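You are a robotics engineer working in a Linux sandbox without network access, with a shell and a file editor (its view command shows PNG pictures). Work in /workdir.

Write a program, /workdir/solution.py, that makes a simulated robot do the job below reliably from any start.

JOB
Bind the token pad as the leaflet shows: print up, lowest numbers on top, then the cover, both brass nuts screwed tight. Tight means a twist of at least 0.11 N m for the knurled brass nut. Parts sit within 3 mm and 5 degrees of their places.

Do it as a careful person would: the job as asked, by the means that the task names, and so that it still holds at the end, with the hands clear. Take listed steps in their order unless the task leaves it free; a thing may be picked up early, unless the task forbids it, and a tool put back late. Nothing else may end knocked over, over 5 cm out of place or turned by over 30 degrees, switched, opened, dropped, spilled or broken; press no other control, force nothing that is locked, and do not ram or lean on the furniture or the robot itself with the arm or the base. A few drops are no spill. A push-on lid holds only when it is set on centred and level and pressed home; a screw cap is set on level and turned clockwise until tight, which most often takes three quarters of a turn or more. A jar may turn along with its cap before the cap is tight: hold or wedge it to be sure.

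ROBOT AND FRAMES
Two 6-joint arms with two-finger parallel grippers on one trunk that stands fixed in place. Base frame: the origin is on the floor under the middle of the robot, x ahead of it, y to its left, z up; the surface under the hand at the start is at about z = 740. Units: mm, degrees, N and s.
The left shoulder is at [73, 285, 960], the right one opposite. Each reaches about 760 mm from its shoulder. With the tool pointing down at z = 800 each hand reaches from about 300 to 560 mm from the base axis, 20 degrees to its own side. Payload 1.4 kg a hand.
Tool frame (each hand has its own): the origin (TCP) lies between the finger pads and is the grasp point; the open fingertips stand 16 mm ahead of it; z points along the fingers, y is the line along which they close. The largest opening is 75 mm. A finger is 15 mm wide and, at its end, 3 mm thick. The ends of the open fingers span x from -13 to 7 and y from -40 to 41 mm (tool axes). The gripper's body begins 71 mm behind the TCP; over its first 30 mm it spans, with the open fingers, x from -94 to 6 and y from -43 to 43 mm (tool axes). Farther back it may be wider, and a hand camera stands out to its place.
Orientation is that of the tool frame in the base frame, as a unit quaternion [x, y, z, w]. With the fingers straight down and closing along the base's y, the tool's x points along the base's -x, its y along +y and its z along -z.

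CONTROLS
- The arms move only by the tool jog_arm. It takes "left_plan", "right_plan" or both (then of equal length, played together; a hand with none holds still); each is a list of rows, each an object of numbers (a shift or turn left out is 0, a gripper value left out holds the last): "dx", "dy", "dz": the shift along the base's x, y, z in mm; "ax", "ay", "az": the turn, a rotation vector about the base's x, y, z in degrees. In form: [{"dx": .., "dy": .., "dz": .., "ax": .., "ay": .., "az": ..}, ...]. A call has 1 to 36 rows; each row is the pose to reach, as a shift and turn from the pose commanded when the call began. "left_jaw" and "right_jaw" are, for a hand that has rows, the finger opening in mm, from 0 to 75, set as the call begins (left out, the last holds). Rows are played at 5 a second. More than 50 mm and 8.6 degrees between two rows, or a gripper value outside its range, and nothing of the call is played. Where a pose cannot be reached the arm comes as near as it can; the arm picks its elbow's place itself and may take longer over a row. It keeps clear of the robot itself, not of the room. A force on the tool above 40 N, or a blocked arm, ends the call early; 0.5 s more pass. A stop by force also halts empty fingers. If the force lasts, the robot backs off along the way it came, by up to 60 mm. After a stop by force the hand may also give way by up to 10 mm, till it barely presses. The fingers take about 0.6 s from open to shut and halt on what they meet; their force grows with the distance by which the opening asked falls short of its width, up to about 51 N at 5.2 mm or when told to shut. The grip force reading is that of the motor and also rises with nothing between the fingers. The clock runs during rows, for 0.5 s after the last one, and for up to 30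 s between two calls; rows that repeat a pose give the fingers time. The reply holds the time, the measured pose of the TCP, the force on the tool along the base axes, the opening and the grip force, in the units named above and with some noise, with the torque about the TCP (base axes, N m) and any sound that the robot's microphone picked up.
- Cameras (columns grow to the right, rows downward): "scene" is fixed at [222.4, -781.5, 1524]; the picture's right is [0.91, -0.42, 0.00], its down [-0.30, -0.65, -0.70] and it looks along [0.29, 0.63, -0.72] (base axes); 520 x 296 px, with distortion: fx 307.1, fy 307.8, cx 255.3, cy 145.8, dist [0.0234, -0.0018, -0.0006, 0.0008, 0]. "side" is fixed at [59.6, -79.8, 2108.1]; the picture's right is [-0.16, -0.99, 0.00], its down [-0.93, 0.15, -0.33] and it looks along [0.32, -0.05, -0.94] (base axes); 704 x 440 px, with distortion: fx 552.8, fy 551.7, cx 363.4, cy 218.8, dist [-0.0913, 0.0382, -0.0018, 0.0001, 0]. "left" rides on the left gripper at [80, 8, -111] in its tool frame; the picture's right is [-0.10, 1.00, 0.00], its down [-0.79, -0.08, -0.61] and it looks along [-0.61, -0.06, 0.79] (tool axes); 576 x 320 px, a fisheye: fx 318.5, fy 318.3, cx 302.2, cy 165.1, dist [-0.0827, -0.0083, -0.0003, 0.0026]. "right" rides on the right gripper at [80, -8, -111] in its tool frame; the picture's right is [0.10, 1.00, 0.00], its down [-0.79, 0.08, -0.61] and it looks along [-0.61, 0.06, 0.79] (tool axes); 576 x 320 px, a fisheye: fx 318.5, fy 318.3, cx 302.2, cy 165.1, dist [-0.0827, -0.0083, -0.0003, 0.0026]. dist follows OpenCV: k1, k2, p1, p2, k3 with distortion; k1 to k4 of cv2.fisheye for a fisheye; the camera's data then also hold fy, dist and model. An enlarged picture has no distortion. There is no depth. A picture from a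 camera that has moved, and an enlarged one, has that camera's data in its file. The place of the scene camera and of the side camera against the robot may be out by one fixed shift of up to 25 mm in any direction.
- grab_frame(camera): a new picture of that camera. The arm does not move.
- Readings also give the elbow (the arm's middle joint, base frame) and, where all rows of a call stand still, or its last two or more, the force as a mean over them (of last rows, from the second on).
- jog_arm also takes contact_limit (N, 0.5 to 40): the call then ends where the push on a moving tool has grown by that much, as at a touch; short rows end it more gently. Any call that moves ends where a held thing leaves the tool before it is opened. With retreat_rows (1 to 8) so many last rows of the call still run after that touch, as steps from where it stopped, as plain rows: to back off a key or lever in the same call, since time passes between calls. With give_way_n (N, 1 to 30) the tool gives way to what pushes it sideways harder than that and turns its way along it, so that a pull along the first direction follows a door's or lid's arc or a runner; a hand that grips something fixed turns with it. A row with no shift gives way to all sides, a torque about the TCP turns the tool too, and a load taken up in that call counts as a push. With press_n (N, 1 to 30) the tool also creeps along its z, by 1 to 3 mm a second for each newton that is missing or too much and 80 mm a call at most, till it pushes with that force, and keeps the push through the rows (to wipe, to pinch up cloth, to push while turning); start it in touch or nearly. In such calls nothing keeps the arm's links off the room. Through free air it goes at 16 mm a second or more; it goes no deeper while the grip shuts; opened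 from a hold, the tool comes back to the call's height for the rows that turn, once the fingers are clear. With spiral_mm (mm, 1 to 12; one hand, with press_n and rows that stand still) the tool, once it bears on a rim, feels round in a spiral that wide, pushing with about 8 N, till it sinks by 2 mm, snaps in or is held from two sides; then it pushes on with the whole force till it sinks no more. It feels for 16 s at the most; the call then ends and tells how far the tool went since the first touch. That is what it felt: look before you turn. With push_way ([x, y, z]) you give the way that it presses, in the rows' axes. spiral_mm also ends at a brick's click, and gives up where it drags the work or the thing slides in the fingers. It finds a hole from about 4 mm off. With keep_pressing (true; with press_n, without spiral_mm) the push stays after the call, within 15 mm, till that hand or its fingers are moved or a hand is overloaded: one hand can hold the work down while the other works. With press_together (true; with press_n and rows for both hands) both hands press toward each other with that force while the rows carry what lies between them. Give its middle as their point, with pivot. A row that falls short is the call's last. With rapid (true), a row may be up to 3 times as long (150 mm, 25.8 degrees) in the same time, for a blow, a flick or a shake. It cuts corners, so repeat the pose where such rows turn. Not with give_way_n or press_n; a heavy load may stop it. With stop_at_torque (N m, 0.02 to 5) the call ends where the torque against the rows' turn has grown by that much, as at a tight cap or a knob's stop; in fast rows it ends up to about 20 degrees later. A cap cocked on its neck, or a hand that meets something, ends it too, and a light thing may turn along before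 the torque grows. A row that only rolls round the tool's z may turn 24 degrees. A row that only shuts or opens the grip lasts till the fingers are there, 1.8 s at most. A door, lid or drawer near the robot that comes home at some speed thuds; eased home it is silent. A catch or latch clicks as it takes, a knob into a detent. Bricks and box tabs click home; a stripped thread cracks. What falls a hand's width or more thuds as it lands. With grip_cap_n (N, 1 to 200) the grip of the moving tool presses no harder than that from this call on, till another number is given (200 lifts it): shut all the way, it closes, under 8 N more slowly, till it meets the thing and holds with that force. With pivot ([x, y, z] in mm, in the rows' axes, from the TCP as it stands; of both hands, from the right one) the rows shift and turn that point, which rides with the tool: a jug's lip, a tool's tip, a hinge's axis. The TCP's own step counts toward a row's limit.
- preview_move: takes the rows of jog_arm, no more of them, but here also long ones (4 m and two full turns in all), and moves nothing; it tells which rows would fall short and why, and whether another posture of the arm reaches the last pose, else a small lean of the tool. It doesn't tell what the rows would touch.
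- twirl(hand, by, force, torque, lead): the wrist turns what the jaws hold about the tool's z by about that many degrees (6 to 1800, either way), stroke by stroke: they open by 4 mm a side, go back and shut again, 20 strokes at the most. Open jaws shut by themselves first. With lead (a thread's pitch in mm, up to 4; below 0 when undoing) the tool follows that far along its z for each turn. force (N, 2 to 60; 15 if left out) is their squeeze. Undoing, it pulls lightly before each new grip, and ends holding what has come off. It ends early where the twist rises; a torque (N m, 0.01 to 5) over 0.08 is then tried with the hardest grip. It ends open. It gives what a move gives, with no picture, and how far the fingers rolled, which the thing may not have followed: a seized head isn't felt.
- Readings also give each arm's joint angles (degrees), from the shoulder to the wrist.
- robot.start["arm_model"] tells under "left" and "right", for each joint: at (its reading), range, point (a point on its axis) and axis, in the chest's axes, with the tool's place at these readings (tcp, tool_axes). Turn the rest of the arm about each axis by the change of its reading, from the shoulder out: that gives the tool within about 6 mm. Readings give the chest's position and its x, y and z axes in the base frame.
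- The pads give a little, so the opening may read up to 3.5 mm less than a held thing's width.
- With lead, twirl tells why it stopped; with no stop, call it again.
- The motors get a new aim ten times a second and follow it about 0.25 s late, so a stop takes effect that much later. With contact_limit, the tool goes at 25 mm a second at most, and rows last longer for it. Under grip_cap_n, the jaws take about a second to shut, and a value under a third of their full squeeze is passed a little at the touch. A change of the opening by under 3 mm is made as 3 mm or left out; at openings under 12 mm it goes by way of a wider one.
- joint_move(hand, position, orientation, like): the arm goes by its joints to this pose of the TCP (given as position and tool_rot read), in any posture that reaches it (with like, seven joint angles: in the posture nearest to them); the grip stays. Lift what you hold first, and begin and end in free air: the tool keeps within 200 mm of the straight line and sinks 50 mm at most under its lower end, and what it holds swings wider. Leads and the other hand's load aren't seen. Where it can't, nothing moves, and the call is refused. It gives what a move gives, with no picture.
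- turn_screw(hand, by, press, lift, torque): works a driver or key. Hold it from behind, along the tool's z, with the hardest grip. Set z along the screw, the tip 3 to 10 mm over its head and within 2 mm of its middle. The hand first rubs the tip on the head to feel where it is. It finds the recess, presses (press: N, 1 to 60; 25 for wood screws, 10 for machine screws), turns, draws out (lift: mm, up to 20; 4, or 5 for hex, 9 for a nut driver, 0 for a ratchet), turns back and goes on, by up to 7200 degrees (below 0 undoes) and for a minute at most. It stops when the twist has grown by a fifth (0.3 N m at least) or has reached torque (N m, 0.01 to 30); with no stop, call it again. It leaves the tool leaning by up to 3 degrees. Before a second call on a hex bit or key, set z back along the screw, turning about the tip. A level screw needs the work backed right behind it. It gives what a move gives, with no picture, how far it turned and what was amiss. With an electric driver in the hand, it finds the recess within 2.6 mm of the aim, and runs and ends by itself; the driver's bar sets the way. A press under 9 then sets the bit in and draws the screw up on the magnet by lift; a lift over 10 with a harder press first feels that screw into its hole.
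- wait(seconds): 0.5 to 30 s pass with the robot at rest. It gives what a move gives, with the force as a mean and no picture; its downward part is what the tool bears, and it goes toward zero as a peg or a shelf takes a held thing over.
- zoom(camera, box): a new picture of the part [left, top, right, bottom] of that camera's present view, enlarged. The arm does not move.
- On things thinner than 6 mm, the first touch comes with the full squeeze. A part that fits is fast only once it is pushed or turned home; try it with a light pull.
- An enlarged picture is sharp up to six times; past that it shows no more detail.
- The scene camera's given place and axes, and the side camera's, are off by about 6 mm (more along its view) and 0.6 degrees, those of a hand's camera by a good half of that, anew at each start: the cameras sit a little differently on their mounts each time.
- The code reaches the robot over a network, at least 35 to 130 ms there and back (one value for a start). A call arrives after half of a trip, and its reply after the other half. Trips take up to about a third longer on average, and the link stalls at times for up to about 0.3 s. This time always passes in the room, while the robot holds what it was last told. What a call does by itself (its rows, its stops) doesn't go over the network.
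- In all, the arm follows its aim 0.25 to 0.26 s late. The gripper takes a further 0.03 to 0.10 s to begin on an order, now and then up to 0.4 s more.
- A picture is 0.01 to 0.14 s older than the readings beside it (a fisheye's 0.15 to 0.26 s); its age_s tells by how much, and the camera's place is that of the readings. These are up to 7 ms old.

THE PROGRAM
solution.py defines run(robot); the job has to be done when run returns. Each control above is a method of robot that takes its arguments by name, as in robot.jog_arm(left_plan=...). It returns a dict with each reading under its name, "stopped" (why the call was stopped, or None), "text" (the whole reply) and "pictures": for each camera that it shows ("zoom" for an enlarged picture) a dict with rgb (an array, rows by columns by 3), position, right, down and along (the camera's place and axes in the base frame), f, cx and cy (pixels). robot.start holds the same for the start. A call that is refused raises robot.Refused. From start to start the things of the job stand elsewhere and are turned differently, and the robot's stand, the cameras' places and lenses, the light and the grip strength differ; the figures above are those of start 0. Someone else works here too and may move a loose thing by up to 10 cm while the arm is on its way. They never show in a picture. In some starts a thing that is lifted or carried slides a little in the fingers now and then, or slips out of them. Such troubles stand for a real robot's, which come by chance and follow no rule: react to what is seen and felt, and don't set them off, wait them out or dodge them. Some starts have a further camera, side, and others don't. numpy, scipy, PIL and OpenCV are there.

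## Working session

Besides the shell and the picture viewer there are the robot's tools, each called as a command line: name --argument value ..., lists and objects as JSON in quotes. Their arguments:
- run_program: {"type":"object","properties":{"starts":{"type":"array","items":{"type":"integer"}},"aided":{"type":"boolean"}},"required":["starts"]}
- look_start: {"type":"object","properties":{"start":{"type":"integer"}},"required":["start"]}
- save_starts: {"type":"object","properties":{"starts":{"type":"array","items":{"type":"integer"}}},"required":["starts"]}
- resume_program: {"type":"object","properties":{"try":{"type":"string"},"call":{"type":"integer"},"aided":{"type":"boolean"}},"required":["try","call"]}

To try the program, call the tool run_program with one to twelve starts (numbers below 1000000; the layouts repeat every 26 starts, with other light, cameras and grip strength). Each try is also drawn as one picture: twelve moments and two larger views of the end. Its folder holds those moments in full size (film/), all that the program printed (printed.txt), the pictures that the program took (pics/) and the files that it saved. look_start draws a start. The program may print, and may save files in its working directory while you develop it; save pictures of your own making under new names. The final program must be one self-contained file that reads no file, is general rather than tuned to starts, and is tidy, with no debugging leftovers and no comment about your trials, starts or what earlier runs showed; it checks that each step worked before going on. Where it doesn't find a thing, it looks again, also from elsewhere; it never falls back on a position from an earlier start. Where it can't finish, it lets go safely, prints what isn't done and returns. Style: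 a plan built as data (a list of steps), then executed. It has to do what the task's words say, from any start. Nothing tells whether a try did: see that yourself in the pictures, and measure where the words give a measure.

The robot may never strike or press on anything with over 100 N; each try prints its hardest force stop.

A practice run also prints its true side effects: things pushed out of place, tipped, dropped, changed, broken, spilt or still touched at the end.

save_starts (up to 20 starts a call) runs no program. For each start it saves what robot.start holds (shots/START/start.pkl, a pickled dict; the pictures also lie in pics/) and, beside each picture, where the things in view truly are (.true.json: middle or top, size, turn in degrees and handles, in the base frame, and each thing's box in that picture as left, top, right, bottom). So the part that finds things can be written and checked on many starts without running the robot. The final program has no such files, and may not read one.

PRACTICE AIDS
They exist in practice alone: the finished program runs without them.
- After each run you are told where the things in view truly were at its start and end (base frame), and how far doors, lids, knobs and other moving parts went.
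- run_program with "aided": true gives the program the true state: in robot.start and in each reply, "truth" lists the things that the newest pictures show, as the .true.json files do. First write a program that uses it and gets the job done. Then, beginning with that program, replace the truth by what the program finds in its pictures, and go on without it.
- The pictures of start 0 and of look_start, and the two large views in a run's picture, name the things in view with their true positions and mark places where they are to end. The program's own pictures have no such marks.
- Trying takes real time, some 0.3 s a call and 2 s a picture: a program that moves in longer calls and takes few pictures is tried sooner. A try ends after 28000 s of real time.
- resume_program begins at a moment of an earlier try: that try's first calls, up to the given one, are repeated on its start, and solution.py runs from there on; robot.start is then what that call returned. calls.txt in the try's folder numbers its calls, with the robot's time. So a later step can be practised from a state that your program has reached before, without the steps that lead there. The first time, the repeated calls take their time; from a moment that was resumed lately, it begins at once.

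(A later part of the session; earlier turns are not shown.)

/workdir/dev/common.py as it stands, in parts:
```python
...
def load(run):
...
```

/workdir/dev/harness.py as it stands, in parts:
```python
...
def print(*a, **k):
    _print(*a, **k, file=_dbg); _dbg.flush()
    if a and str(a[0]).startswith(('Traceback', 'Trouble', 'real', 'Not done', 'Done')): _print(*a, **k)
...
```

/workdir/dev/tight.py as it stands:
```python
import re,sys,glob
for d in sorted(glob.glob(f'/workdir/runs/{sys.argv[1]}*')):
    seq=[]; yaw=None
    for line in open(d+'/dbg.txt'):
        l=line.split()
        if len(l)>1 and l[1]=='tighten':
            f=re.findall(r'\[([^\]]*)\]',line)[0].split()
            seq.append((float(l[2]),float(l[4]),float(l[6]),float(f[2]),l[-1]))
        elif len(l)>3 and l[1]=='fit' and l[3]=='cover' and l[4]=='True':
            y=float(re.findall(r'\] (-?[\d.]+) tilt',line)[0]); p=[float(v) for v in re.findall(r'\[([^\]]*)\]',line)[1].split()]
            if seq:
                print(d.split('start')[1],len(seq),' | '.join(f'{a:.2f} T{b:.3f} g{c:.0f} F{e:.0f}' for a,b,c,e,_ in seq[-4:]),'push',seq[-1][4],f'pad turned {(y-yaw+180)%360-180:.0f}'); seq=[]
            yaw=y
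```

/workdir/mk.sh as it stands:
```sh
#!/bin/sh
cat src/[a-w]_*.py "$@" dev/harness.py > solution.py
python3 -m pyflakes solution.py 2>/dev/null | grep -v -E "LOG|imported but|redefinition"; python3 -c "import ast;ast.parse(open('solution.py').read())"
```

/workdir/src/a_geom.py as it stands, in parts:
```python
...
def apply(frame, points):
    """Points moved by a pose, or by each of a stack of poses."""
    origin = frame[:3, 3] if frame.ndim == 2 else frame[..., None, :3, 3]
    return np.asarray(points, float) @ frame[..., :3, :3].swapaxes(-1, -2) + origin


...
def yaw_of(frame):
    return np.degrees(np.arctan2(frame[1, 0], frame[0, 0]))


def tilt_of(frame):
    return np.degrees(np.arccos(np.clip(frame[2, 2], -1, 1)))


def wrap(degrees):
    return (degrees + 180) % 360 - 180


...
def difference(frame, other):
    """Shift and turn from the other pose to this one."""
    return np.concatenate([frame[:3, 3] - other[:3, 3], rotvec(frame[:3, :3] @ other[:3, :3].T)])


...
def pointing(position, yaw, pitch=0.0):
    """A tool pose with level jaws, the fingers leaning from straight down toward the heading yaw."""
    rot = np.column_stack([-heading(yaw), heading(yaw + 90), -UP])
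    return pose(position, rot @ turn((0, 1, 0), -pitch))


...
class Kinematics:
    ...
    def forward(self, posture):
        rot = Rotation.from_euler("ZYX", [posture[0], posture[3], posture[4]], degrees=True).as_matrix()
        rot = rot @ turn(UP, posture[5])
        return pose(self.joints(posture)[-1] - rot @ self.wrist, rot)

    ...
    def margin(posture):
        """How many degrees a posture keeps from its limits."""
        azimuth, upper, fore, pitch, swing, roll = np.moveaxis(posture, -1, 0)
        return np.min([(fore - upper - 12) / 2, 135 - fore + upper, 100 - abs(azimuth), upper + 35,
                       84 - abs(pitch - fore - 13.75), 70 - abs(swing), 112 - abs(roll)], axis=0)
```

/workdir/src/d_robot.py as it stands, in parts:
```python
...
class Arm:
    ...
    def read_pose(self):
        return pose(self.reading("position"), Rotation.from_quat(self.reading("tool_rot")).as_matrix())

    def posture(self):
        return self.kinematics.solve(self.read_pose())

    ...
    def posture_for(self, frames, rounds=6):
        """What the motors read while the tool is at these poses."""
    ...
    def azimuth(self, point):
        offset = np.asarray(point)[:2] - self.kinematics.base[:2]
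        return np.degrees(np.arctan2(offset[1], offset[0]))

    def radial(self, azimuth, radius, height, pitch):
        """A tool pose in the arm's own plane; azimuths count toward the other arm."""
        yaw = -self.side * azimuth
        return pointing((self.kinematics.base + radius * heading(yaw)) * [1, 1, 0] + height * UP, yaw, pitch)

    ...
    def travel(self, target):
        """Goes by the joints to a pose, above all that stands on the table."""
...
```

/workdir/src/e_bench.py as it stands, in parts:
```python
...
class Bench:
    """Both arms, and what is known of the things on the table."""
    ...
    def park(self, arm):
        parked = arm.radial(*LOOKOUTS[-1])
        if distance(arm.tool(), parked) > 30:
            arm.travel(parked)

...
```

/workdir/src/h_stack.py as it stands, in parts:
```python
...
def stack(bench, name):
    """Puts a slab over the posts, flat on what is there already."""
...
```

```bash
cd /workdir && for d in runs/047_start*; do echo "== $d: $(grep -E 'RESULT (blue|green|yellow|pink|cover)' $d/dbg.txt | awk '{printf "%s:%s ", substr($3,1,1), $4}')"; grep -E "Trouble" $d/dbg.txt | head -4 | cut -c1-100; done; python3 dev/tight.py 047 | cut -c1-200
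```

```text
== runs/047_start30: b:PASS g:PASS y:PASS p:PASS c:PASS 
Trouble: the blue isn't where it was
Trouble: the posts can't be made out
== runs/047_start32: b:PASS g:PASS y:PASS p:FAIL p:PASS c:PASS 
Trouble: the nut isn't down on the cover
== runs/047_start38: b:PASS g:PASS y:PASS p:PASS c:PASS c:FAIL c:FAIL 
Trouble: the yellow isn't where it was
Trouble: the cover doesn't lie flat on the pad
Trouble: the cover doesn't lie flat on the pad
Trouble: the posts can't be made out
== runs/047_start40: b:PASS g:PASS y:PASS p:PASS c:PASS 
== runs/047_start45: b:PASS g:PASS 
Trouble: the board slipped from the left hand
Trouble: the yellow slipped from the left hand
Trouble: the yellow is nowhere to be seen
Trouble: the yellow is nowhere to be seen
== runs/047_start47: b:FAIL b:PASS g:PASS y:PASS p:FAIL p:PASS c:PASS 
Trouble: the nut isn't down on the cover
== runs/047_start48: b:PASS g:PASS y:PASS p:PASS c:PASS 
Trouble: the pink isn't where it was
== runs/047_start49: b:PASS g:PASS y:PASS p:PASS c:PASS 
Trouble: the blue isn't where it was
== runs/047_start50: b:PASS g:PASS y:PASS p:PASS c:PASS 
== runs/047_start51: b:PASS g:PASS y:PASS p:PASS c:PASS 
30 19 5.94 T-0.022 g6 F23 | 5.96 T0.030 g6 F24 | 5.99 T0.030 g5 F23 | 6.01 T0.187 g5 F23 push 50 pad turned -4
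30 20 5.96 T0.045 g5 F21 | 5.99 T0.087 g4 F23 | 6.01 T0.148 g4 F23 | 6.04 T0.182 g4 F23 push 33 pad turned -12
32 20 5.96 T-0.010 g4 F23 | 5.99 T0.065 g4 F23 | 6.01 T0.115 g4 F22 | 6.04 T0.197 g3 F23 push 66 pad turned -7
32 22 6.02 T-0.010 g4 F22 | 6.05 T0.055 g4 F21 | 6.07 T0.097 g4 F20 | 6.10 T0.173 g4 F21 push 70 pad turned -7
32 7 6.20 T-0.330 g1 F22 | 6.22 T0.123 g2 F16 | 6.24 T0.148 g2 F20 | 6.27 T0.158 g2 F21 push 70 pad turned -23
40 17 5.88 T0.030 g6 F25 | 5.91 T0.030 g8 F19 | 5.94 T0.125 g8 F22 | 5.96 T0.165 g8 F24 push 60 pad turned -0
40 20 5.97 T0.020 g8 F23 | 5.99 T0.087 g8 F23 | 6.02 T0.133 g7 F22 | 6.04 T0.195 g7 F23 push 54 pad turned -6
47 20 5.96 T0.092 g5 F23 | 5.99 T0.102 g4 F22 | 6.01 T0.152 g4 F23 | 6.04 T0.143 g4 F22 push 69 pad turned -22
47 21 5.99 T0.023 g4 F23 | 6.02 T0.075 g3 F21 | 6.04 T0.157 g3 F24 | 6.06 T0.193 g2 F23 push 70 pad turned -12
47 5 6.11 T-0.110 g2 F18 | 6.13 T0.158 g1 F23 | 6.15 T0.143 g3 F19 | 6.18 T0.185 g3 F22 push 67 pad turned -20
48 33 6.32 T0.160 g2 F24 | 6.35 T0.200 g2 F23 | 6.37 T0.132 g6 F19 | 6.40 T0.157 g5 F22 push 62 pad turned -23
48 21 5.99 T0.000 g4 F21 | 6.02 T0.060 g4 F20 | 6.04 T0.110 g4 F19 | 6.07 T0.177 g4 F19 push 70 pad turned -12
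49 18 5.91 T0.022 g7 F23 | 5.94 T0.078 g7 F20 | 5.96 T0.117 g7 F24 | 5.99 T0.163 g7 F24 push 56 pad turned 1
49 18 5.91 T-0.015 g8 F24 | 5.94 T0.063 g7 F22 | 5.96 T0.135 g8 F22 | 5.99 T0.180 g7 F20 push 46 pad turned -6
50 21 5.99 T0.025 g4 F24 | 6.02 T0.060 g4 F23 | 6.04 T0.135 g3 F23 | 6.07 T0.228 g3 F23 push 70 pad turned -4
50 20 5.96 T0.005 g4 F22 | 5.99 T0.025 g3 F22 | 6.02 T0.153 g3 F23 | 6.04 T0.180 g4 F22 push 70 pad turned -7
51 20 5.97 T0.017 g5 F24 | 5.99 T0.043 g4 F24 | 6.02 T0.082 g4 F23 | 6.04 T0.167 g4 F22 push 63 pad turned -1
51 22 6.02 T-0.005 g6 F23 | 6.05 T0.083 g6 F23 | 6.07 T0.130 g6 F22 | 6.10 T0.212 g6 F22 push 51 pad turned -9
```

```bash
cd /workdir && cat rs.sh; cat dev/x1.py; f=$(ls shots/0/*.true.json pics/*.true.json 2>/dev/null | head -1); echo $f; head -c 1200 $f; echo; sed -n '/^358 /,/^400 /p' runs/047_start38/dbg.txt | cut -c1-150 | grep -v " cal " | head -50
```

```text
#!/bin/sh
# rs.sh run tag extra.py... : build with an embedded checkpoint
run=$1; tag=$2; shift; shift
./mk.sh "$@"
python3 - $run $tag <<'P'
import sys,glob,pickle,base64,zlib
f=glob.glob(f'runs/{sys.argv[1]}*/ck_{sys.argv[2]}.pkl')[0]; raw=open(f,'rb').read()
open('solution.py','a').write('STATE = %r\n'%base64.b64encode(zlib.compress(raw)).decode())
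print(f,'call',pickle.loads(raw)['call'])
P


def run(robot):
    b = restore(robot)
    for step in PLAN[2:4]:
        carry_out(b, step, 2)


358 fit left cover True [1.   1.   0.68 0.73 0.44 0.38] [333.81 -10.78 792.01] 27.22 tilt 0.48 []
358 inhand [ 0.05 -0.05 -0.3  -0.27 -0.05  0.01]
358 RESULT cover PASS [6.36 5.78] [0.5 0.2 0.7]
359 lowered [-0.58  0.86  2.54 -0.02 -0.17  0.  ] [0.1 0.4 2.8]
360 sink 3.0 [-0.1 -0.1 -0.2] [-1.9  0.3  3.3]
361 sink 2.8 [-0.1 -0.2 -0.1] [-2.   1.5  3.9]
366 fit left cover True [1.   1.   1.   1.   0.56 0.56] [332.99  -9.65 789.04] 27.25 tilt 3.31 [0.92 1.  ]
366 seat cover [3.15 3.04] 3.243745892639923 True
370 rub [-0.65 -0.5  -0.47  0.14  0.14 -0.17] [0.1 0.3 3.6]
371 rubbed [ 1.03 -1.58 -0.39  0.13 -0.22  0.05] [ 2.8 -2.   4.6]
379 fit right cover True [1.   1.   1.   0.95 0.5  0.56] [332.67 -12.28 789.37] 27.24 tilt 3.62 [0.92 1.  ]
379 seat cover [4.13 3.34] 3.621857187444734 True
384 rub [ 0.57 -0.3  -1.12 -0.19 -0.32 -0.05] [ 0.3 -1.1  2.8]
385 rubbed [ 0.89 -0.69 -1.12  0.06 -0.36 -0.27] [ 1.6 -1.3  3.7]
392 fit right cover True [1.   1.   1.   0.95 0.5  0.62] [332.56 -12.71 789.64] 27.32 tilt 3.59 [0.93 1.  ]
392 seat cover [4.41 3.58] 3.587971820377019 True
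Trouble: the cover doesn't lie flat on the pad
395 fit right cover True [1.   1.   1.   0.98 0.5  0.56] [332.67 -12.97 789.44] 27.32 tilt 3.6 [0.93 1.  ]
395 seat cover [4.23 3.37] 3.598886097800249 True
400 rub [ 0.1  -0.9  -1.41 -0.11 -0.18 -0.13] [-0.4  1.1  3.6]
```

```bash
cd /workdir && ls shots | head -3; ls shots/$(ls shots | head -1); ls pics | head -8; f=$(find shots pics -name "*.true.json" | head -1); echo $f; head -c 900 $f; echo; ls runs/047_start38 | head -20; cat src/a_geom.py | sed -n 1,110p
```

```text
0
1
10
pics
start.pkl
shots/3/pics/000_side.true.json
{"time_s": 0.0, "things": [{"name": "back board", "centre": [437.0, -53.0, 767.0], "size": [150.0, 54.0, 55.0], "yaw": 28.0, "tilt": 0, "foot_top_z": [740.0, 795.0], "box": [354, 211, 402, 272]}, {"name": "blue token wad", "centre": [600.0, 133.0, 745.0], "size": [150.0, 54.0, 10.0], "yaw": 114.0, "tilt": 0, "foot_top_z": [740.0, 750.0], "box": [273, 159, 336, 202]}, {"name": "green token wad", "centre": [434.0, -371.0, 745.0], "size": [150.0, 54.0, 10.0], "yaw": -137.0, "tilt": 0, "foot_top_z": [740.0, 750.0], "box": [503, 224, 535, 269]}, {"name": "yellow token wad", "centre": [424.0, 179.0, 745.0], "size": [150.0, 54.0, 10.0], "yaw": 168.0, "tilt": 0, "foot_top_z": [740.0, 750.0]}, {"name": "pink token wad", "centre": [593.0, -268.0, 745.0], "size": [150.0, 54.0, 10.0], "yaw": 118.0, "tilt": 0, "foot_top_z": [740.0, 750.0], "box": [430, 158, 491, 203]}, {"name": "red pad cover", "cent
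calls.txt
ck_back1.pkl
ck_blue2.pkl
ck_green3.pkl
ck_hands9.pkl
ck_parts0.pkl
ck_pink5.pkl
ck_yellow4.pkl
dbg.txt
film
film.png
log.pkl
pics
printed.txt
solution.py
import collections
import copy
import itertools

import cv2
import numpy as np
from scipy.spatial import ConvexHull, cKDTree
from scipy.spatial.transform import Rotation

UP = np.array([0.0, 0.0, 1.0])
HANDS = ("left", "right")


# ---------------------------------------------------------------- geometry

def turn(axis, degrees):
    """Rotation matrix about an axis."""
    axis = np.asarray(axis, float)
    return Rotation.from_rotvec(axis / np.linalg.norm(axis) * np.radians(degrees)).as_matrix()


def rotvec(rot):
    return np.degrees(Rotation.from_matrix(rot).as_rotvec())


def from_rotvec(degrees):
    return Rotation.from_rotvec(np.radians(degrees)).as_matrix()


def pose(position=(0, 0, 0), rot=None):
    out = np.eye(4)
    out[:3, 3] = position
    if rot is not None:
        out[:3, :3] = rot
    return out


def flat_pose(x, y, z, yaw):
    return pose((x, y, z), turn(UP, yaw))


def inverse(frame):
    return pose(-frame[:3, :3].T @ frame[:3, 3], frame[:3, :3].T)


def apply(frame, points):
    """Points moved by a pose, or by each of a stack of poses."""
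    origin = frame[:3, 3] if frame.ndim == 2 else frame[..., None, :3, 3]
    return np.asarray(points, float) @ frame[..., :3, :3].swapaxes(-1, -2) + origin


def shifted(frame, shift):
    out = frame.copy()
    out[..., :3, 3] += shift
    return out


def yaw_of(frame):
    return np.degrees(np.arctan2(frame[1, 0], frame[0, 0]))


def tilt_of(frame):
    return np.degrees(np.arccos(np.clip(frame[2, 2], -1, 1)))


def wrap(degrees):
    return (degrees + 180) % 360 - 180


def unit(vector):
    return vector / (np.linalg.norm(vector, axis=-1, keepdims=True) + 1e-12)


def heading(degrees):
    return np.array([np.cos(np.radians(degrees)), np.sin(np.radians(degrees)), 0.0])


def between(start, end, share):
    """The pose that share of the way from one pose to another."""
    rot = from_rotvec(share * rotvec(end[:3, :3] @ start[:3, :3].T)) @ start[:3, :3]
    return pose(start[:3, 3] + share * (end[:3, 3] - start[:3, 3]), rot)


def difference(frame, other):
    """Shift and turn from the other pose to this one."""
    return np.concatenate([frame[:3, 3] - other[:3, 3], rotvec(frame[:3, :3] @ other[:3, :3].T)])


def distance(frame, other):
    return np.linalg.norm(frame[..., :3, 3] - other[..., :3, 3], axis=-1)


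def pointing(position, yaw, pitch=0.0):
    """A tool pose with level jaws, the fingers leaning from straight down toward the heading yaw."""
    rot = np.column_stack([-heading(yaw), heading(yaw + 90), -UP])
    return pose(position, rot @ turn((0, 1, 0), -pitch))


def levelled(frame, height):
    return flat_pose(*frame[:2, 3], height, yaw_of(frame))


def ring(count):
    angles = np.arange(count) * 2 * np.pi / count
    return np.column_stack([np.cos(angles), np.sin(angles), np.zeros(count)])


def outside(hulls, points):
    """About how far each point lies outside the nearest of some convex bodies."""
    planes = [ConvexHull(hull).equations for hull in hulls]
```

```bash
cd /workdir && grep -n "SHORT" runs/047_start*/dbg.txt runs/040_start*/dbg.txt runs/038_start*/dbg.txt | cut -c1-260 | awk -F: '{c[$1]++; if (c[$1]<=2) print}' | head -20; sed -n 110,174p src/a_geom.py
```

```text
runs/047_start38/dbg.txt:505:660 SHORT ["left hand out of reach, approached as far as the arm can: row 3 (row 3: the arm would meet the robot's body; short by 14.0 mm and 0.0 degrees)"]
runs/047_start38/dbg.txt:507:663 SHORT ["left hand out of reach, approached as far as the arm can: row 1 (row 1: the arm would meet the robot's body; short by 4.0 mm and 0.0 degrees)"]
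runs/047_start47/dbg.txt:113:153 SHORT ["left hand out of reach, approached as far as the arm can: row 5 (row 5: the arm can't take that pose from this posture; short by 7.0 mm and 0.0 degrees)"]
runs/047_start49/dbg.txt:293:372 SHORT ['right hand out of reach, approached as far as the arm can: row 4 (row 4: the arm is stretched; short by 6.0 mm and 0.0 degrees)']
runs/038_start11/dbg.txt:219:265 SHORT ["right hand out of reach, approached as far as the arm can: row 2 (row 2: the arm would meet the robot's body; short by 9.0 mm and 0.0 degrees)"]
runs/038_start11/dbg.txt:220:266 SHORT ["right hand out of reach, approached as far as the arm can: row 2 (row 2: the arm would meet the robot's body; short by 6.0 mm and 0.0 degrees)"]
    planes = [ConvexHull(hull).equations for hull in hulls]
    return np.min([(points @ faces[:, :3].T + faces[:, 3]).max(-1) for faces in planes], 0)


# -------------------------------------------------------------- kinematics

class Kinematics:
    """Closed-form model of one arm. A posture is (azimuth, upper arm's pitch, forearm's pitch,
    wrist's pitch, side swing, roll) in degrees, with the pitches counted from straight up."""

    def __init__(self, model, chest):
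        points, axes = np.array(model["point"]) + chest, np.array(model["axis"])
        wrist = points[5] + axes[5] * ((points[6] - points[5]) @ axes[5])
        self.base = np.array([*points[0, :2], points[1, 2]])
        self.shoulder = np.linalg.norm(points[1] - self.base)
        self.upper = np.linalg.norm(points[3] - points[1])
        self.fore = np.linalg.norm(points[4] - points[3])
        self.link = np.linalg.norm(wrist - points[4])
        self.wrist = np.array(model["tool_axes"]) @ (wrist - chest - model["tcp"])

    def joints(self, posture):
        """Shoulder, elbow, forearm's end and wrist."""
        out = heading(posture[0])
        points = [self.base + self.shoulder * out]
        for length, pitch in zip((self.upper, self.fore, self.link), np.radians(posture[1:4])):
            points.append(points[-1] + length * (np.sin(pitch) * out + np.cos(pitch) * UP))
        return np.array(points)

    def forward(self, posture):
        rot = Rotation.from_euler("ZYX", [posture[0], posture[3], posture[4]], degrees=True).as_matrix()
        rot = rot @ turn(UP, posture[5])
        return pose(self.joints(posture)[-1] - rot @ self.wrist, rot)

    def solve(self, frames):
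        """Postures for a stack of tool poses; out of reach, the elbow comes out bent backward."""
        rot = frames[..., :3, :3]
        wrist = frames[..., :3, 3] + rot @ self.wrist - self.base
        azimuth = np.arctan2(wrist[..., 1], wrist[..., 0])
        c, s = np.cos(azimuth)[..., None], np.sin(azimuth)[..., None]
        outward, sideways = c * rot[..., 0, :] + s * rot[..., 1, :], c * rot[..., 1, :] - s * rot[..., 0, :]
        pitch = np.arctan2(outward[..., 2], rot[..., 2, 2]) % (2 * np.pi)
        swing = -np.arcsin(np.clip(sideways[..., 2], -1, 1))
        roll = np.arctan2(sideways[..., 0], sideways[..., 1])
        r = np.hypot(wrist[..., 0], wrist[..., 1]) - self.shoulder - self.link * np.sin(pitch)
        h = wrist[..., 2] - self.link * np.cos(pitch)
        cosine = (r * r + h * h - self.upper ** 2 - self.fore ** 2) / (2 * self.upper * self.fore)
        bend = np.arccos(np.clip(cosine, -1, 1))
        upper = np.arctan2(r, h) - np.arctan2(self.fore * np.sin(bend), self.upper + self.fore * np.cos(bend))
        bend = bend - 3.5 * np.maximum(cosine - 1, 0)
        return np.degrees(np.stack([azimuth, upper, upper + bend, pitch, swing, roll], -1))

    def elbow_need(self, posture, motion):
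        """By how many degrees the elbow has to bend to stand in for a small motion of the whole arm."""
        azimuth, upper, fore = np.radians(np.moveaxis(posture, -1, 0)[:3])
        x, y, z = apply(motion, self.base) - self.base
        stretch = sum(length * ((x * np.cos(azimuth) + y * np.sin(azimuth)) * np.sin(pitch) + z * np.cos(pitch))
                      for length, pitch in ((self.upper, upper), (self.fore, fore)))
        return np.degrees(abs(stretch) / (self.upper * self.fore * np.sin(np.maximum(fore - upper, 0.01))))

    @staticmethod
    def margin(posture):
        """How many degrees a posture keeps from its limits."""
        azimuth, upper, fore, pitch, swing, roll = np.moveaxis(posture, -1, 0)
        return np.min([(fore - upper - 12) / 2, 135 - fore + upper, 100 - abs(azimuth), upper + 35,
                       84 - abs(pitch - fore - 13.75), 70 - abs(swing), 112 - abs(roll)], axis=0)
```

```bash
cd /workdir && sed -n 60,250p src/c_vision.py
```

```text
def read_colours(view, cast, hulls):
    """Gives the view its colours against the table's grey, and a mask of what these bodies leave free."""
    view.free = np.ones(view.rgb.shape[:2], np.uint8)
    for hull in hulls:
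        dense = hull[:, None] + (hull - hull[:, None]) * np.linspace(0, 1, 5)[:, None, None, None]
        view.free[silhouette(view, dense.reshape(-1, 3))] = 0
    view.smooth = cv2.GaussianBlur(view.rgb, (0, 0), 0.7)
    pixels = view.project(table_grid((470, -60), (260, 480), 4.0, TABLE))
    seen = view.shows(pixels) & (sample(view.free, pixels) > 0)
    colours = sample(view.smooth, pixels)[seen] if seen.sum() > 200 else view.smooth[::4, ::4].reshape(-1, 3)
    if cast is None:
        light = colours[colours.mean(1) >= np.percentile(colours.mean(1), 40)]
        cast = np.median(light / light.mean(1, keepdims=True), 0)
    colours = colours / cast
    grey = colours[np.ptp(colours, axis=1) < 0.16 * colours.max(1)]
    level = np.percentile((grey if len(grey) > 50 else colours).mean(1), 65)
    view.cast = cast
    view.hsv = cv2.cvtColor((view.smooth / (cast * max(level, 20))).astype(np.float32), cv2.COLOR_RGB2HSV)
    return view


def table_grid(middle, half, step, height):
    """Points of a level grid; rows go along x and columns along y."""
    xs, ys = (m + np.arange(-int(h / step), int(h / step) + 1) * step for m, h in zip(middle, half))
    return np.stack(np.meshgrid(xs, ys, [height], indexing="ij"), -1)[:, :, 0]


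def coloured(hsv, name):
    hue, spread, saturation, value = COLOURS[name]
    return (abs(wrap(hsv[..., 0] - hue)) < spread) & (hsv[..., 1] > saturation) & (hsv[..., 2] > value)


def filled(mask):
    """The mask with its print, labels and holes filled in."""
    out = cv2.morphologyEx(mask.astype(np.uint8), cv2.MORPH_OPEN, np.ones((2, 2), np.uint8), anchor=(0, 0))
    out = (cv2.dilate(out, np.ones((5, 5), np.uint8)) > 0) & mask
    out = cv2.morphologyEx(out.astype(np.uint8), cv2.MORPH_CLOSE, np.ones((3, 3), np.uint8))
    cv2.drawContours(out, cv2.findContours(out, cv2.RETR_EXTERNAL, cv2.CHAIN_APPROX_SIMPLE)[0], -1, 1, -1)
    return out.astype(np.float32)


def slab_mask(view, name):
    return filled(coloured(view.hsv, name))


def slab_outline(thickness, eye, silhouette):
    """Points on a slab's edges with their outward directions and the number of their edge."""
    points, outward, edge = [], [], []
    for number, (out, reach, half) in enumerate((((1, 0, 0), LENGTH, WIDTH), ((-1, 0, 0), LENGTH, WIDTH),
                                                 ((0, 1, 0), WIDTH, LENGTH), ((0, -1, 0), WIDTH, LENGTH))):
        out = np.array(out, float)
        along = np.linspace(2.5 - half / 2, half / 2 - 2.5, 24 if half == WIDTH else 44)
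        drop = thickness if silhouette and eye @ out > reach / 2 else 0.0
        points.append(out * reach / 2 + along[:, None] * np.cross(UP, out) - drop * UP)
        outward.append(np.tile(out, (len(along), 1)))
        edge.append(np.full(len(along), number))
    return np.vstack(points), np.vstack(outward), np.concatenate(edge)


def hole_outline():
    return (np.vstack([hole + HOLE_RADIUS * ring(16) for hole in HOLES]), np.tile(-ring(16), (2, 1)),
            np.repeat([4, 5], 16))


def image_normals(view, frame, points, outward, along=None):
    """Where edge points show, and the picture's directions across their edges."""
    along = np.cross(UP, outward) if along is None else along
    pixels = view.project(apply(frame, points))
    tangent = unit(view.project(apply(frame, points + 0.2 * along)) - pixels)
    normals = tangent[:, ::-1] * [1, -1]
    sign = np.sign(((view.project(apply(frame, points + 0.2 * outward)) - pixels) * normals).sum(1))
    return pixels, normals * sign[:, None]


def in_the_open(view, pixels, normals):
    probes = pixels[:, None] + normals[:, None] * np.array([-4, 0, 4])[:, None]
    return (view.shows(probes) & (sample(view.free, probes) > 0)).all(1)


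def mask_edges(view, mask, pixels, normals, reach, least=0.6):
    """How far along the normals the mask ends."""
    steps = np.arange(-reach - 4, reach + 5)
    profile = sample(mask, pixels[:, None] + normals[:, None] * steps[:, None])
    total = np.cumsum(profile, 1)
    drop = (2 * total[:, 4:-4] - total[:, :-8] - total[:, 8:]) / 4
    best = (drop - 0.25 * abs(steps[4:-4]) / reach).argmax(1)
    offsets = steps[4:-4][best] + 0.5
    found = drop[np.arange(len(best)), best] > least
    return offsets, found & in_the_open(view, pixels + normals * offsets[:, None], normals)


def colour_edges(view, pixels, normals, reach=3.5):
    """How far along the normals the colour has half left that of the inside."""
    steps = np.arange(-reach - 1, reach + 0.1, 0.5)
    profile = sample(view.smooth, pixels[:, None] + normals[:, None] * steps[:, None])
    change = np.linalg.norm(profile - profile[:, :3].mean(1, keepdims=True), axis=2)
    half = change.max(1) / 2
    after = np.maximum((change > half[:, None]).argmax(1), 1)
    rows = np.arange(len(after))
    low, high = change[rows, after - 1], change[rows, after]
    offsets = steps[after - 1] + 0.5 * (half - low) / np.maximum(high - low, 1e-3)
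    return offsets, (half > 6) & (abs(offsets) < reach - 1) & in_the_open(view, pixels, normals)


def adjust(view, frame, points, normals, targets, prior, leeway, tolerance):
    """Moves a frame till its edge points show on their targets; leeway is the prior's spread."""
    for _ in range(4):
        world = apply(frame, points)
        pixels = view.project(world)
        errors = ((pixels - targets) * normals).sum(1)
        slopes = np.stack([((view.project(world + 0.01 * axis) - pixels) * normals).sum(1) / 0.01
                           for axis in np.eye(3)], 1)
        jacobian = np.hstack([slopes, np.radians(np.cross(world - frame[:3, 3], slopes))])
        weights = 1 / (1 + (errors / tolerance) ** 2) ** 2 / (2 * tolerance) ** 2
        away = difference(frame, prior)
        information = jacobian.T @ (jacobian * weights[:, None]) + np.diag(1 / leeway ** 2)
        step = -np.linalg.solve(information, jacobian.T @ (weights * errors) + away / leeway ** 2)
        frame = pose(frame[:3, 3] + step[:3], from_rotvec(step[3:]) @ frame[:3, :3])
    return frame, errors, np.linalg.inv(information)


class Fit:
    """A slab's frame (the middle of its top, y toward the holes) and how well the picture bears it out."""

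    def __init__(self, frame, support, covariance):
        self.frame, self.support, self.covariance = frame, support, covariance
        spread = np.sqrt(np.diag(covariance))
        self.good = bool(support[:4].sum() > 1.5 and spread[:3].max() < 2.0 and spread[3:].max() < 1.5)


def fit_slab(view, name, guess, leeway=(40, 40, 15, 6, 6, 20), reach=24, holes=True):
    leeway, frame = np.array(leeway, float), guess
    mask = slab_mask(view, name)
    for span in [r for r in (48, 24, 24, 12, 8, 4) if r <= reach]:
        eye = apply(inverse(frame), view.pose[:3, 3])
        points, outward, _ = slab_outline(THICKNESS[name], eye, True)
        pixels, normals = image_normals(view, frame, points, outward)
        offsets, found = mask_edges(view, mask, pixels, normals, span)
        targets = pixels + normals * offsets[:, None]
        frame = adjust(view, frame, points[found], normals[found], targets[found], guess, leeway,
                       max(span / 2, 1.5))[0]
    for tolerance in (2.0, 1.0, 0.6):
        outline = slab_outline(THICKNESS[name], frame[:3, 3], False)
        if holes and name != "board":
            outline = [np.concatenate(pair) for pair in zip(outline, hole_outline())]
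        points, outward, edge = outline
        pixels, normals = image_normals(view, frame, points, outward)
        offsets, found = colour_edges(view, pixels, normals)
        found &= sample(mask, (pixels - 4 * normals)[None])[0] > 0.5
        targets = pixels + normals * offsets[:, None]
        frame, errors, covariance = adjust(view, frame, points[found], normals[found], targets[found], guess,
                                           leeway, tolerance)
    support = np.bincount(edge[found][abs(errors) < 0.8], minlength=6) / np.maximum(np.bincount(edge, minlength=6), 1)
    return Fit(frame, support, covariance)


def search_slab(view, name, height, middle=(480, -50), half=(370, 640), step=4.0):
    """The level places that explain a slab's colour, best first, each with the share of the slab that shows."""
    grid = table_grid(middle, half, step, height)
    pixels = view.project(grid)
    seen = view.shows(pixels) & (sample(view.free, pixels) > 0)
    hsv = sample(view.hsv, pixels.round())
    own = (sample(slab_mask(view, name), pixels) > 0.5) & seen
    if own.sum() * step ** 2 < 1500:
        return []
    bare = seen & ~own & (hsv[..., 2] > 0.6) & (hsv[..., 2] < 1.35)
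    paper = seen & ~own & (hsv[..., 2] > 1.35) & (hsv[..., 1] < 0.22)
    inside, around = own.astype(np.float32) - bare, 0.7 * (own | paper).astype(np.float32)
    span = np.arange(-int(95 / step), int(95 / step) + 1) * step
    yaws, scores = np.arange(0, 180, 5), []
    for yaw in yaws:
        along, across = (abs(span[:, None] * d[0] + span * d[1]) for d in (heading(yaw), heading(yaw + 90)))
        beyond = np.maximum(along - LENGTH / 2, across - WIDTH / 2)
        body = np.clip(0.5 - beyond / step, 0, 1).astype(np.float32)
        band = ((beyond > 5) & (beyond < 16)).astype(np.float32)
        scores.append((cv2.filter2D(inside, -1, body, borderType=cv2.BORDER_CONSTANT)
                       - cv2.filter2D(around, -1, band, borderType=cv2.BORDER_CONSTANT)) / body.sum())
    best, score, places = np.argmax(scores, 0), np.max(scores, 0), []
    while len(places) < 3 and score.max() > 0.3:
        peak = np.unravel_index(score.argmax(), score.shape)
        places.append((flat_pose(*grid[peak], yaws[best[peak]]), float(score[peak])))
        score[np.linalg.norm(grid - grid[peak], axis=2) < 90] = 0
    return places


def search_nuts(view):
    """The frames (middle of the top) of brass blobs that have a nut's shape and stand on the table."""
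    mask = filled(coloured(view.hsv, "brass") & (view.free > 0)).astype(np.uint8)
    count, labels, stats, centres = cv2.connectedComponentsWithStats(mask)
    nuts = []
```

```bash
cd /workdir && cat > dev/x20.py <<'E'


def run(robot):
    b = Bench(robot)
    rng = np.random.default_rng(1)
    out = []
    for arm in b.arms:
        for a in b.arms: b.park(a)
        arm.travel(arm.radial(35, 330, 900, 0))
        n = 0
        while n < 450:
            x, y = rng.uniform(215, 400), rng.uniform(-330, 330)
            tool = pointing((x, y, rng.choice([757, 770, 800, 835])), rng.uniform(-180, 180), rng.choice([-10, 0, 0, 0, 10, 20, 30, 45]))
            if arm.margin(tool) < 4 or (rng.random() < 0.75 and arm.azimuth(tool[:3, 3]) * -arm.side < 25):
                continue
            n += 1
            s, e = arm.posture(), arm.posture_for(tool)
            start = arm.read_pose()
            rows = [dict(zip(("dx", "dy", "dz", "ax", "ay", "az"), difference(arm.kinematics.forward(s + k * (e - s)), start).round(3).tolist())) for k in np.linspace(0, 1, 6)[1:]]
            r = robot.preview_move(**{f"{arm.hand}_plan": rows})
            out.append((arm.hand, e, arm.kinematics.forward(e), float(arm.margin(tool)), r['text']))
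    _pickle.dump(out, open('prev.pkl', 'wb'))
E
./mk.sh dev/x20.py
```

```text
(no output)
```

run_program --starts '[38]'

```text
start 38: the program ran to its end; ended at 129 s after 905 calls; force stops 0; side effects: none; picture: runs/048_start38/film.png
truly, at the start (base frame, mm): back board middle [336.0, 1.0, 767.0], turned 27.0 degrees; blue token wad middle [597.0, 194.0, 745.0], turned -41.0 degrees; green token wad middle [425.0, -122.0, 745.0], turned -169.0 degrees; yellow token wad middle [402.0, 300.0, 745.0], turned 76.0 degrees; pink token wad middle [609.0, -202.0, 745.0], turned 81.0 degrees; red pad cover middle [602.0, 26.0, 755.0], turned -79.0 degrees; knurled brass nut middle [516.0, 16.0, 745.0], turned -52.0 degrees; knurled brass nut middle [543.0, -395.0, 745.0], turned -86.0 degrees; cover rest middle [602.0, 26.0, 747.0], turned -79.0 degrees
truly, at the end (base frame, mm): back board middle [336.0, 1.0, 767.0], turned 27.0 degrees; blue token wad middle [597.0, 194.0, 745.0], turned -41.0 degrees; green token wad middle [425.0, -122.0, 745.0], turned -169.0 degrees; yellow token wad middle [402.0, 300.0, 745.0], turned 76.0 degrees; pink token wad middle [609.0, -202.0, 745.0], turned 81.0 degrees; red pad cover middle [602.0, 26.0, 755.0], turned -79.0 degrees; knurled brass nut middle [516.0, 16.0, 745.0], turned -52.0 degrees; knurled brass nut middle [543.0, -395.0, 745.0], turned -86.0 degrees; cover rest middle [602.0, 26.0, 747.0], turned -79.0 degrees
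real 120 calls 905
```

```bash
cd /workdir && cat > dev/t_prev.py <<'E'
import pickle, numpy as np, re, collections, glob
exec(open('src/a_geom.py').read())
np.set_printoptions(suppress=True, precision=0, linewidth=190)
out=pickle.load(open(glob.glob('runs/048*/prev.pkl')[0],'rb'))
c=collections.Counter()
for hand,e,t,m,text in out:
    k=re.findall(r'row (\d+): ([^;]*);',text)
    c[(hand,tuple(sorted({w for _,w in k})))]+=1
print(c)
print(out[0][4][:300])
bad=[o for o in out if 'row 5' in o[4] or 'rows' in o[4] and 'body' in o[4]]
for hand,e,t,m,text in bad[:45]:
    print(hand,t[:3,3],'yaw',round(wrap(yaw_of(t)+180)),'pitch',round(180-tilt_of(t)),e,round(m),re.findall(r'row 5: ([^;]*); short by ([\d.]+)',text))
print(len(bad))
E
python3 dev/t_prev.py | cut -c1-200
```

```text
Counter({('right', ()): 414, ('left', ()): 407, ('left', ("the arm would meet the robot's body",)): 43, ('right', ("the arm would meet the robot's body",)): 36})
every row is in reach
left [ 215. -135.  775.] yaw -85 pitch 46 [-67.  35. 143. 135.  14.  13.] 13 [("the arm would meet the robot's body", '24.0')]
left [218. -51. 802.] yaw -124 pitch 21 [-63.  30. 124. 169.  18.  59.] 37 [("the arm would meet the robot's body", '17.0')]
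left [267. 182. 769.] yaw -121 pitch 9 [-46.  20. 146. 182.  -9.  74.] 9 [("the arm would meet the robot's body", '4.0')]
left [254.  62. 770.] yaw -20 pitch 10 [-49.  25. 137. 171.  -4. -29.] 5 [("the arm would meet the robot's body", '5.0')]
left [268.  49. 800.] yaw -138 pitch 1 [-58.  25. 129. 179.   1.  80.] 31 [("the arm would meet the robot's body", '9.0')]
left [ 215. -135.  804.] yaw -122 pitch 31 [-65.  40. 119. 161.  26.  52.] 34 [("the arm would meet the robot's body", '15.0')]
left [ 301. -107.  839.] yaw 24 pitch 45 [-70.  52. 104. 183. -44. -95.] 9 [("the arm would meet the robot's body", '12.0')]
left [ 251. -144.  761.] yaw -40 pitch 11 [-66.  59. 111. 170.  -4. -26.] 6 [("the arm would meet the robot's body", '4.0')]
left [254. -25. 759.] yaw -138 pitch 1 [-65.  41. 130. 179.   1.  73.] 35 [("the arm would meet the robot's body", '28.0')]
left [223.   1. 758.] yaw -127 pitch 11 [-63.  32. 135. 175.  10.  64.] 32 [("the arm would meet the robot's body", '40.0')]
left [ 228. -164.  805.] yaw -117 pitch 1 [-73.  70.  91. 179.   1.  44.] 4 [("the arm would meet the robot's body", '26.0')]
left [270. -87. 773.] yaw 36 pitch 19 [ -63.   49.  117.  183.  -19. -100.] 5 [("the arm would meet the robot's body", '15.0')]
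left [ 239. -197.  762.] yaw -120 pitch 11 [-71.  74.  96. 172.   8.  49.] 5 [("the arm would meet the robot's body", '27.0')]
left [216.  95. 800.] yaw 63 pitch 1 [ -43.   10.  136.  180.    1. -106.] 6 [("the arm would meet the robot's body", '6.0')]
left [217.  10. 771.] yaw -133 pitch 31 [-53.  27. 137. 174.  30.  78.] 24 [("the arm would meet the robot's body", '23.0')]
left [250. -95. 773.] yaw -141 pitch 1 [-69.  50. 117. 179.   1.  72.] 28 [("the arm would meet the robot's body", '39.0')]
left [ 274. -134.  761.] yaw 0 pitch 10 [-62.  59. 111. 174.  -8. -61.] 12 [("the arm would meet the robot's body", '8.0')]
left [240. -27. 759.] yaw -113 pitch 1 [-66.  43. 128. 179.   1.  47.] 34 [("the arm would meet the robot's body", '20.0')]
left [270. 133. 756.] yaw -5 pitch 10 [-37.  22. 144. 171.  -5. -31.] 9 [("the arm would meet the robot's body", '10.0')]
left [216.  -4. 759.] yaw -130 pitch 21 [-60.  30. 137. 172.  20.  69.] 28 [("the arm would meet the robot's body", '41.0')]
left [235.  -8. 802.] yaw -128 pitch 1 [-66.  32. 124. 179.   1.  62.] 34 [("the arm would meet the robot's body", '25.0')]
left [227.  50. 771.] yaw -119 pitch 11 [-58.  24. 137. 174.  10.  60.] 22 [("the arm would meet the robot's body", '26.0')]
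left [227. -11. 759.] yaw -125 pitch 46 [-48.  32. 145. 167.  45.  72.] 22 [("the arm would meet the robot's body", '4.0')]
left [223.  25. 836.] yaw -142 pitch 1 [-67.  20. 121. 179.   1.  75.] 33 [("the arm would meet the robot's body", '6.0')]
left [ 215. -192.  762.] yaw -111 pitch 11 [-73.  68. 101. 171.   7.  37.] 10 [("the arm would meet the robot's body", '44.0')]
left [ 224. -128.  804.] yaw -136 pitch 1 [-74.  53. 107. 179.   1.  62.] 21 [("the arm would meet the robot's body", '39.0')]
left [215.  17. 801.] yaw -163 pitch 1 [-69.  23. 130. 179.   1.  94.] 18 [("the arm would meet the robot's body", '43.0')]
left [309. -25. 837.] yaw 1 pitch 45 [-63.  24. 126. 155. -39. -55.] 13 [("the arm would meet the robot's body", '12.0')]
left [ 214. -153.  804.] yaw -164 pitch 1 [-76.  54. 106. 179.   1.  88.] 20 [("the arm would meet the robot's body", '51.0')]
left [224. -53. 802.] yaw -97 pitch 21 [-63.  29. 126. 162.  12.  31.] 37 [("the arm would meet the robot's body", '4.0')]
left [ 219. -146.  804.] yaw -125 pitch 31 [-65.  43. 117. 162.  26.  55.] 31 [("the arm would meet the robot's body", '10.0')]
left [ 228. -103.  760.] yaw -72 pitch 31 [-66.  37. 136. 149.   4.   5.] 6 [("the arm would meet the robot's body", '11.0')]
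left [223.  45. 771.] yaw -114 pitch 9 [-67.  35. 134. 186.  -7.  47.] 33 [("the arm would meet the robot's body", '31.0')]
left [231. 116. 770.] yaw -125 pitch 1 [-56.  19. 142. 180.   1.  69.] 12 [("the arm would meet the robot's body", '30.0')]
left [230.  -6. 837.] yaw -149 pitch 9 [-72.  27. 120. 182.  -9.  77.] 28 [("the arm would meet the robot's body", '11.0')]
left [285. 102. 770.] yaw 30 pitch 20 [-44.  22. 139. 174. -19. -73.] 10 [("the arm would meet the robot's body", '8.0')]
left [ 224. -115.  761.] yaw -80 pitch 11 [-68.  51. 119. 169.   3.  12.] 22 [("the arm would meet the robot's body", '9.0')]
right [272. -83. 770.] yaw 148 pitch 9 [ 59.  26. 141. 180.   9. -89.] 20 [("the arm would meet the robot's body", '15.0')]
right [234. -76. 757.] yaw 109 pitch 11 [ 54.  24. 142. 174.  -9. -55.] 17 [("the arm would meet the robot's body", '13.0')]
right [ 267. -154.  769.] yaw 143 pitch 1 [ 45.  16. 144. 180.  -1. -98.] 7 [("the arm would meet the robot's body", '10.0')]
right [246. 172. 805.] yaw 159 pitch 9 [ 76.  66.  98. 180.   9. -82.] 10 [("the arm would meet the robot's body", '56.0')]
right [236.   7. 771.] yaw 110 pitch 11 [ 62.  33. 131. 173.  -8. -48.] 36 [("the arm would meet the robot's body", '14.0')]
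right [245. -44. 758.] yaw 113 pitch 1 [ 60.  33. 136. 179.  -1. -52.] 32 [("the arm would meet the robot's body", '11.0')]
right [ 295. -106.  770.] yaw -21 pitch 20 [ 42.  22. 139. 170.  17.  61.] 12 [("the arm would meet the robot's body", '5.0')]
right [244.  -2. 801.] yaw 158 pitch 1 [ 65.  27. 127. 179.  -1. -93.] 19 [("the arm would meet the robot's body", '26.0')]
66
```

```bash
cd /workdir && cat > dev/t_prev2.py <<'E'
import pickle, numpy as np, re, collections, glob
from scipy.optimize import differential_evolution
exec(open('src/a_geom.py').read())
np.set_printoptions(suppress=True, precision=1, linewidth=190)
out=pickle.load(open(glob.glob('runs/048*/prev.pkl')[0],'rb'))
T=np.array([o[2] for o in out]); y=np.array([('row 5:' in o[4]) for o in out]); other=np.array([('body' in o[4]) for o in out])&~y
short=np.array([float((re.findall(r'row 5: [^;]*; short by ([\d.]+)',o[4])+[0])[0]) for o in out])
print(y.sum(), other.sum()); print([o[4][:200] for o,k in zip(out,other) if k][:3])
T,y,short=T[~other],y[~other],short[~other]
def room(p,T):
    pts=np.array([[p[0],0,p[1]],[p[2],0,p[3]],[0,0,p[4]]]); rad=np.array([p[5],p[6],p[7]])
    w=apply(T,pts)
    dx=np.maximum(w[...,0]-p[8],0); dy=np.maximum(abs(w[...,1])-p[9],0); dz=np.maximum(w[...,2]-p[10],0)
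    return (np.sqrt(dx**2+dy**2+dz**2)-rad)
def loss(p):
    r=room(p,T).min(-1)
    return np.logaddexp(0,np.where(y,r,-r)/3).sum()+0.002*((r[y]+short[y])**2).sum()
res=differential_evolution(loss,[(-120,-30),(-160,-40),(30,120),(-160,-60),(-250,-60),(10,90),(10,90),(10,90),(60,180),(50,400),(700,1100)],seed=0,maxiter=300,tol=1e-4)
print(res.x,res.fun); r=room(res.x,T); m=r.min(-1)
print('miss',(y&(m>0)).sum(),'false',(~y&(m<0)).sum(), 'worst', np.sort(m[y])[-5:], np.sort(m[~y])[:8], collections.Counter(r[y].argmin(1)))
E
python3 dev/t_prev2.py | cut -c1-400
```

```text
66 13
["left hand would fall short: row 4, 5 (row 4: the arm would meet the robot's body; short by 8.0 mm and 6.0 degrees; no clear posture reaches the last pose from here)", "left hand would fall short: row 4, 5 (row 4: the arm would meet the robot's body; short by 14.0 mm and 9.0 degrees; no clear posture reaches the last pose from here; it does with the tool turned by [1", "left hand would fall short
[ -54.6  -76.3   83.6 -114.9  -69.    57.    10.    36.9  175.3  229.7  857. ] 46.72182734677186
miss 7 false 11 worst [0.9 1.8 1.8 3.9 5.8] [-10.5  -9.3  -5.4  -4.2  -3.3  -3.1  -1.5  -0.9] Counter({np.int64(0): 52, np.int64(1): 13, np.int64(2): 1})
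```

```bash
cd /workdir && cat > dev/t_prev3.py <<'E'
import pickle, numpy as np, re, collections, glob
exec(open('src/a_geom.py').read())
np.set_printoptions(suppress=True, precision=1, linewidth=190)
out=pickle.load(open(glob.glob('runs/048*/prev.pkl')[0],'rb'))
T=np.array([o[2] for o in out]); y=np.array([bool(re.search(r'short: row (\d, )*5',o[4])) for o in out]); print(y.sum())
CAM = np.array([(x, y, z) for x, z in ((98, -108), (68, -92), (0, -150), (90, -140)) for y in (-28, 28)], float)
BODY=np.array([(-96,y,z) for y in (-45,45) for z in (-64,-100)],float)
for bx,by in ((-96,45),(-110,30),(-96,60),(-110,45),(-120,30)):
  BODY=np.array([(bx,y,z) for y in (-by,by) for z in (-64,-100)],float)
  for z0 in (820,850):
    w=apply(T,np.vstack([CAM,BODY])); r=(w[...,0]+0.6*np.maximum(w[...,2]-z0,0))
    rc,rb=r[:,:8].min(1),r[:,8:].min(1)
    best=[]
    for fc in range(150,200,4):
        for fb in range(150,210,4):
            m=np.minimum(rc-fc,rb-fb)
            best.append((3*(y&(m>8)).sum()+(~y&(m<8)).sum(),(y&(m>8)).sum(),(~y&(m<8)).sum(),fc,fb))
    print(bx,by,z0,[tuple(map(int,b)) for b in sorted(best)[:3]], 'same', [tuple(map(int,b)) for b in sorted(b for b in best if abs(b[3]-b[4])<1)[:2]])
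E
python3 dev/t_prev3.py | cut -c1-400
```

```text
79
-96 45 820 [(62, 2, 56, 170, 202), (62, 6, 44, 170, 190), (64, 6, 46, 170, 194)] same [(76, 15, 31, 170, 170), (86, 15, 41, 174, 174)]
-96 45 850 [(60, 10, 30, 154, 170), (61, 9, 34, 154, 174), (62, 6, 44, 154, 186)] same [(88, 16, 40, 158, 158), (90, 14, 48, 162, 162)]
-110 30 820 [(64, 7, 43, 170, 194), (67, 9, 40, 170, 190), (68, 6, 50, 170, 202)] same [(92, 17, 41, 174, 174), (97, 21, 34, 170, 170)]
-110 30 850 [(63, 9, 36, 154, 182), (66, 11, 33, 154, 174), (67, 9, 40, 154, 186)] same [(104, 21, 41, 158, 158), (106, 19, 49, 162, 162)]
-96 60 820 [(61, 4, 49, 170, 186), (62, 6, 44, 170, 178), (63, 2, 57, 170, 190)] same [(67, 9, 40, 170, 170), (72, 8, 48, 174, 174)]
-96 60 850 [(59, 4, 47, 154, 174), (59, 7, 38, 154, 170), (60, 8, 36, 154, 166)] same [(65, 12, 29, 154, 154), (66, 8, 42, 158, 158)]
-110 45 820 [(63, 8, 39, 170, 178), (65, 6, 47, 170, 186), (65, 7, 44, 170, 182)] same [(77, 14, 35, 170, 170), (79, 12, 43, 174, 174)]
-110 45 850 [(62, 9, 35, 154, 170), (63, 10, 33, 154, 166), (64, 11, 31, 154, 162)] same [(74, 11, 41, 158, 158), (77, 9, 50, 162, 162)]
-120 30 820 [(64, 7, 43, 170, 190), (68, 7, 47, 170, 194), (70, 5, 55, 170, 206)] same [(85, 17, 34, 170, 170), (93, 17, 42, 174, 174)]
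-120 30 850 [(66, 10, 36, 154, 178), (67, 11, 34, 154, 170), (68, 11, 35, 154, 174)] same [(99, 16, 51, 162, 162), (99, 23, 30, 154, 154)]
```

```bash
cd /workdir && cat > dev/t_prev2.py <<'E'
import pickle, numpy as np, re, collections, glob
from scipy.optimize import differential_evolution
exec(open('src/a_geom.py').read())
np.set_printoptions(suppress=True, precision=1, linewidth=190)
out=pickle.load(open(glob.glob('runs/048*/prev.pkl')[0],'rb'))
T=np.array([o[2] for o in out]); y=np.array([bool(re.search(r'short: row (\d, )*5',o[4])) for o in out])
def room(p,T):
    pts=np.array([[p[0],0,p[1]],[p[2],0,p[3]]]); rad=np.array([p[4],p[5]])
    w=apply(T,pts)
    d=np.maximum(np.stack([w[...,0]-p[6],abs(w[...,1])-p[7],w[...,2]-p[8]],-1),0)
    return np.linalg.norm(d,axis=-1)-rad
def loss(p):
    r=room(p,T).min(-1)
    return np.logaddexp(0,np.where(y,r,-r)/3).sum()
for seed in (0,1):
  res=differential_evolution(loss,[(-120,-20),(-160,-40),(20,120),(-160,-60),(10,120),(10,120),(60,180),(50,400),(700,1100)],seed=seed,maxiter=300,tol=1e-4)
  print(res.x,res.fun); r=room(res.x,T); m=r.min(-1)
  print('miss',(y&(m>0)).sum(),'false',(~y&(m<0)).sum(), 'worst', np.sort(m[y])[-5:], np.sort(m[~y])[:8], collections.Counter(r[y].argmin(1)))
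for i in np.argsort(-np.where(y,m,-99))[:4]: print(out[i][0],T[i][:3,3],round(wrap(yaw_of(T[i])+180)),round(180-tilt_of(T[i])),out[i][1],out[i][4][:130])
E
python3 dev/t_prev2.py | cut -c1-400
```

```text
[ -49.4  -76.1   79.8 -115.2   54.7   10.   177.8  212.8  858. ] 37.39686295988933
miss 10 false 10 worst [2.4 2.9 3.4 5.7 8.5] [-8.4 -5.6 -4.5 -3.9 -2.9 -0.9 -0.5 -0.2] Counter({np.int64(0): 66, np.int64(1): 13})
[ -49.4  -76.1   79.9 -115.2   54.7   10.   177.8  212.8  858. ] 37.39686476961989
miss 10 false 10 worst [2.4 2.9 3.4 5.7 8.5] [-8.4 -5.6 -4.5 -3.9 -2.9 -0.9 -0.5 -0.2] Counter({np.int64(0): 66, np.int64(1): 13})
left [215.8  95.1 800.2] 63 1 [ -42.9    9.7  135.7  179.8    0.6 -106.1] left hand would fall short: row 5 (row 5: the arm would meet the robot's body; short by 6.0 mm and 5.0 degrees; no clear posture r
left [226.6 -11.  758.9] -125 46 [-47.5  32.  144.8 167.1  44.7  72.3] left hand would fall short: row 5 (row 5: the arm would meet the robot's body; short by 4.0 mm and 2.0 degrees; no clear posture r
right [262.3 132.4 803.7] 130 1 [ 69.2  59.1 101.6 179.1  -0.9 -60.8] right hand would fall short: row 5 (row 5: the arm would meet the robot's body; short by 9.0 mm and 3.0 degrees; no clear posture 
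left [266.6 182.2 768.9] -121 9 [-46.3  19.6 146.  182.5  -9.1  74.1] left hand would fall short: row 5 (row 5: the arm would meet the robot's body; short by 4.0 mm and 2.0 degrees; no clear posture r
```

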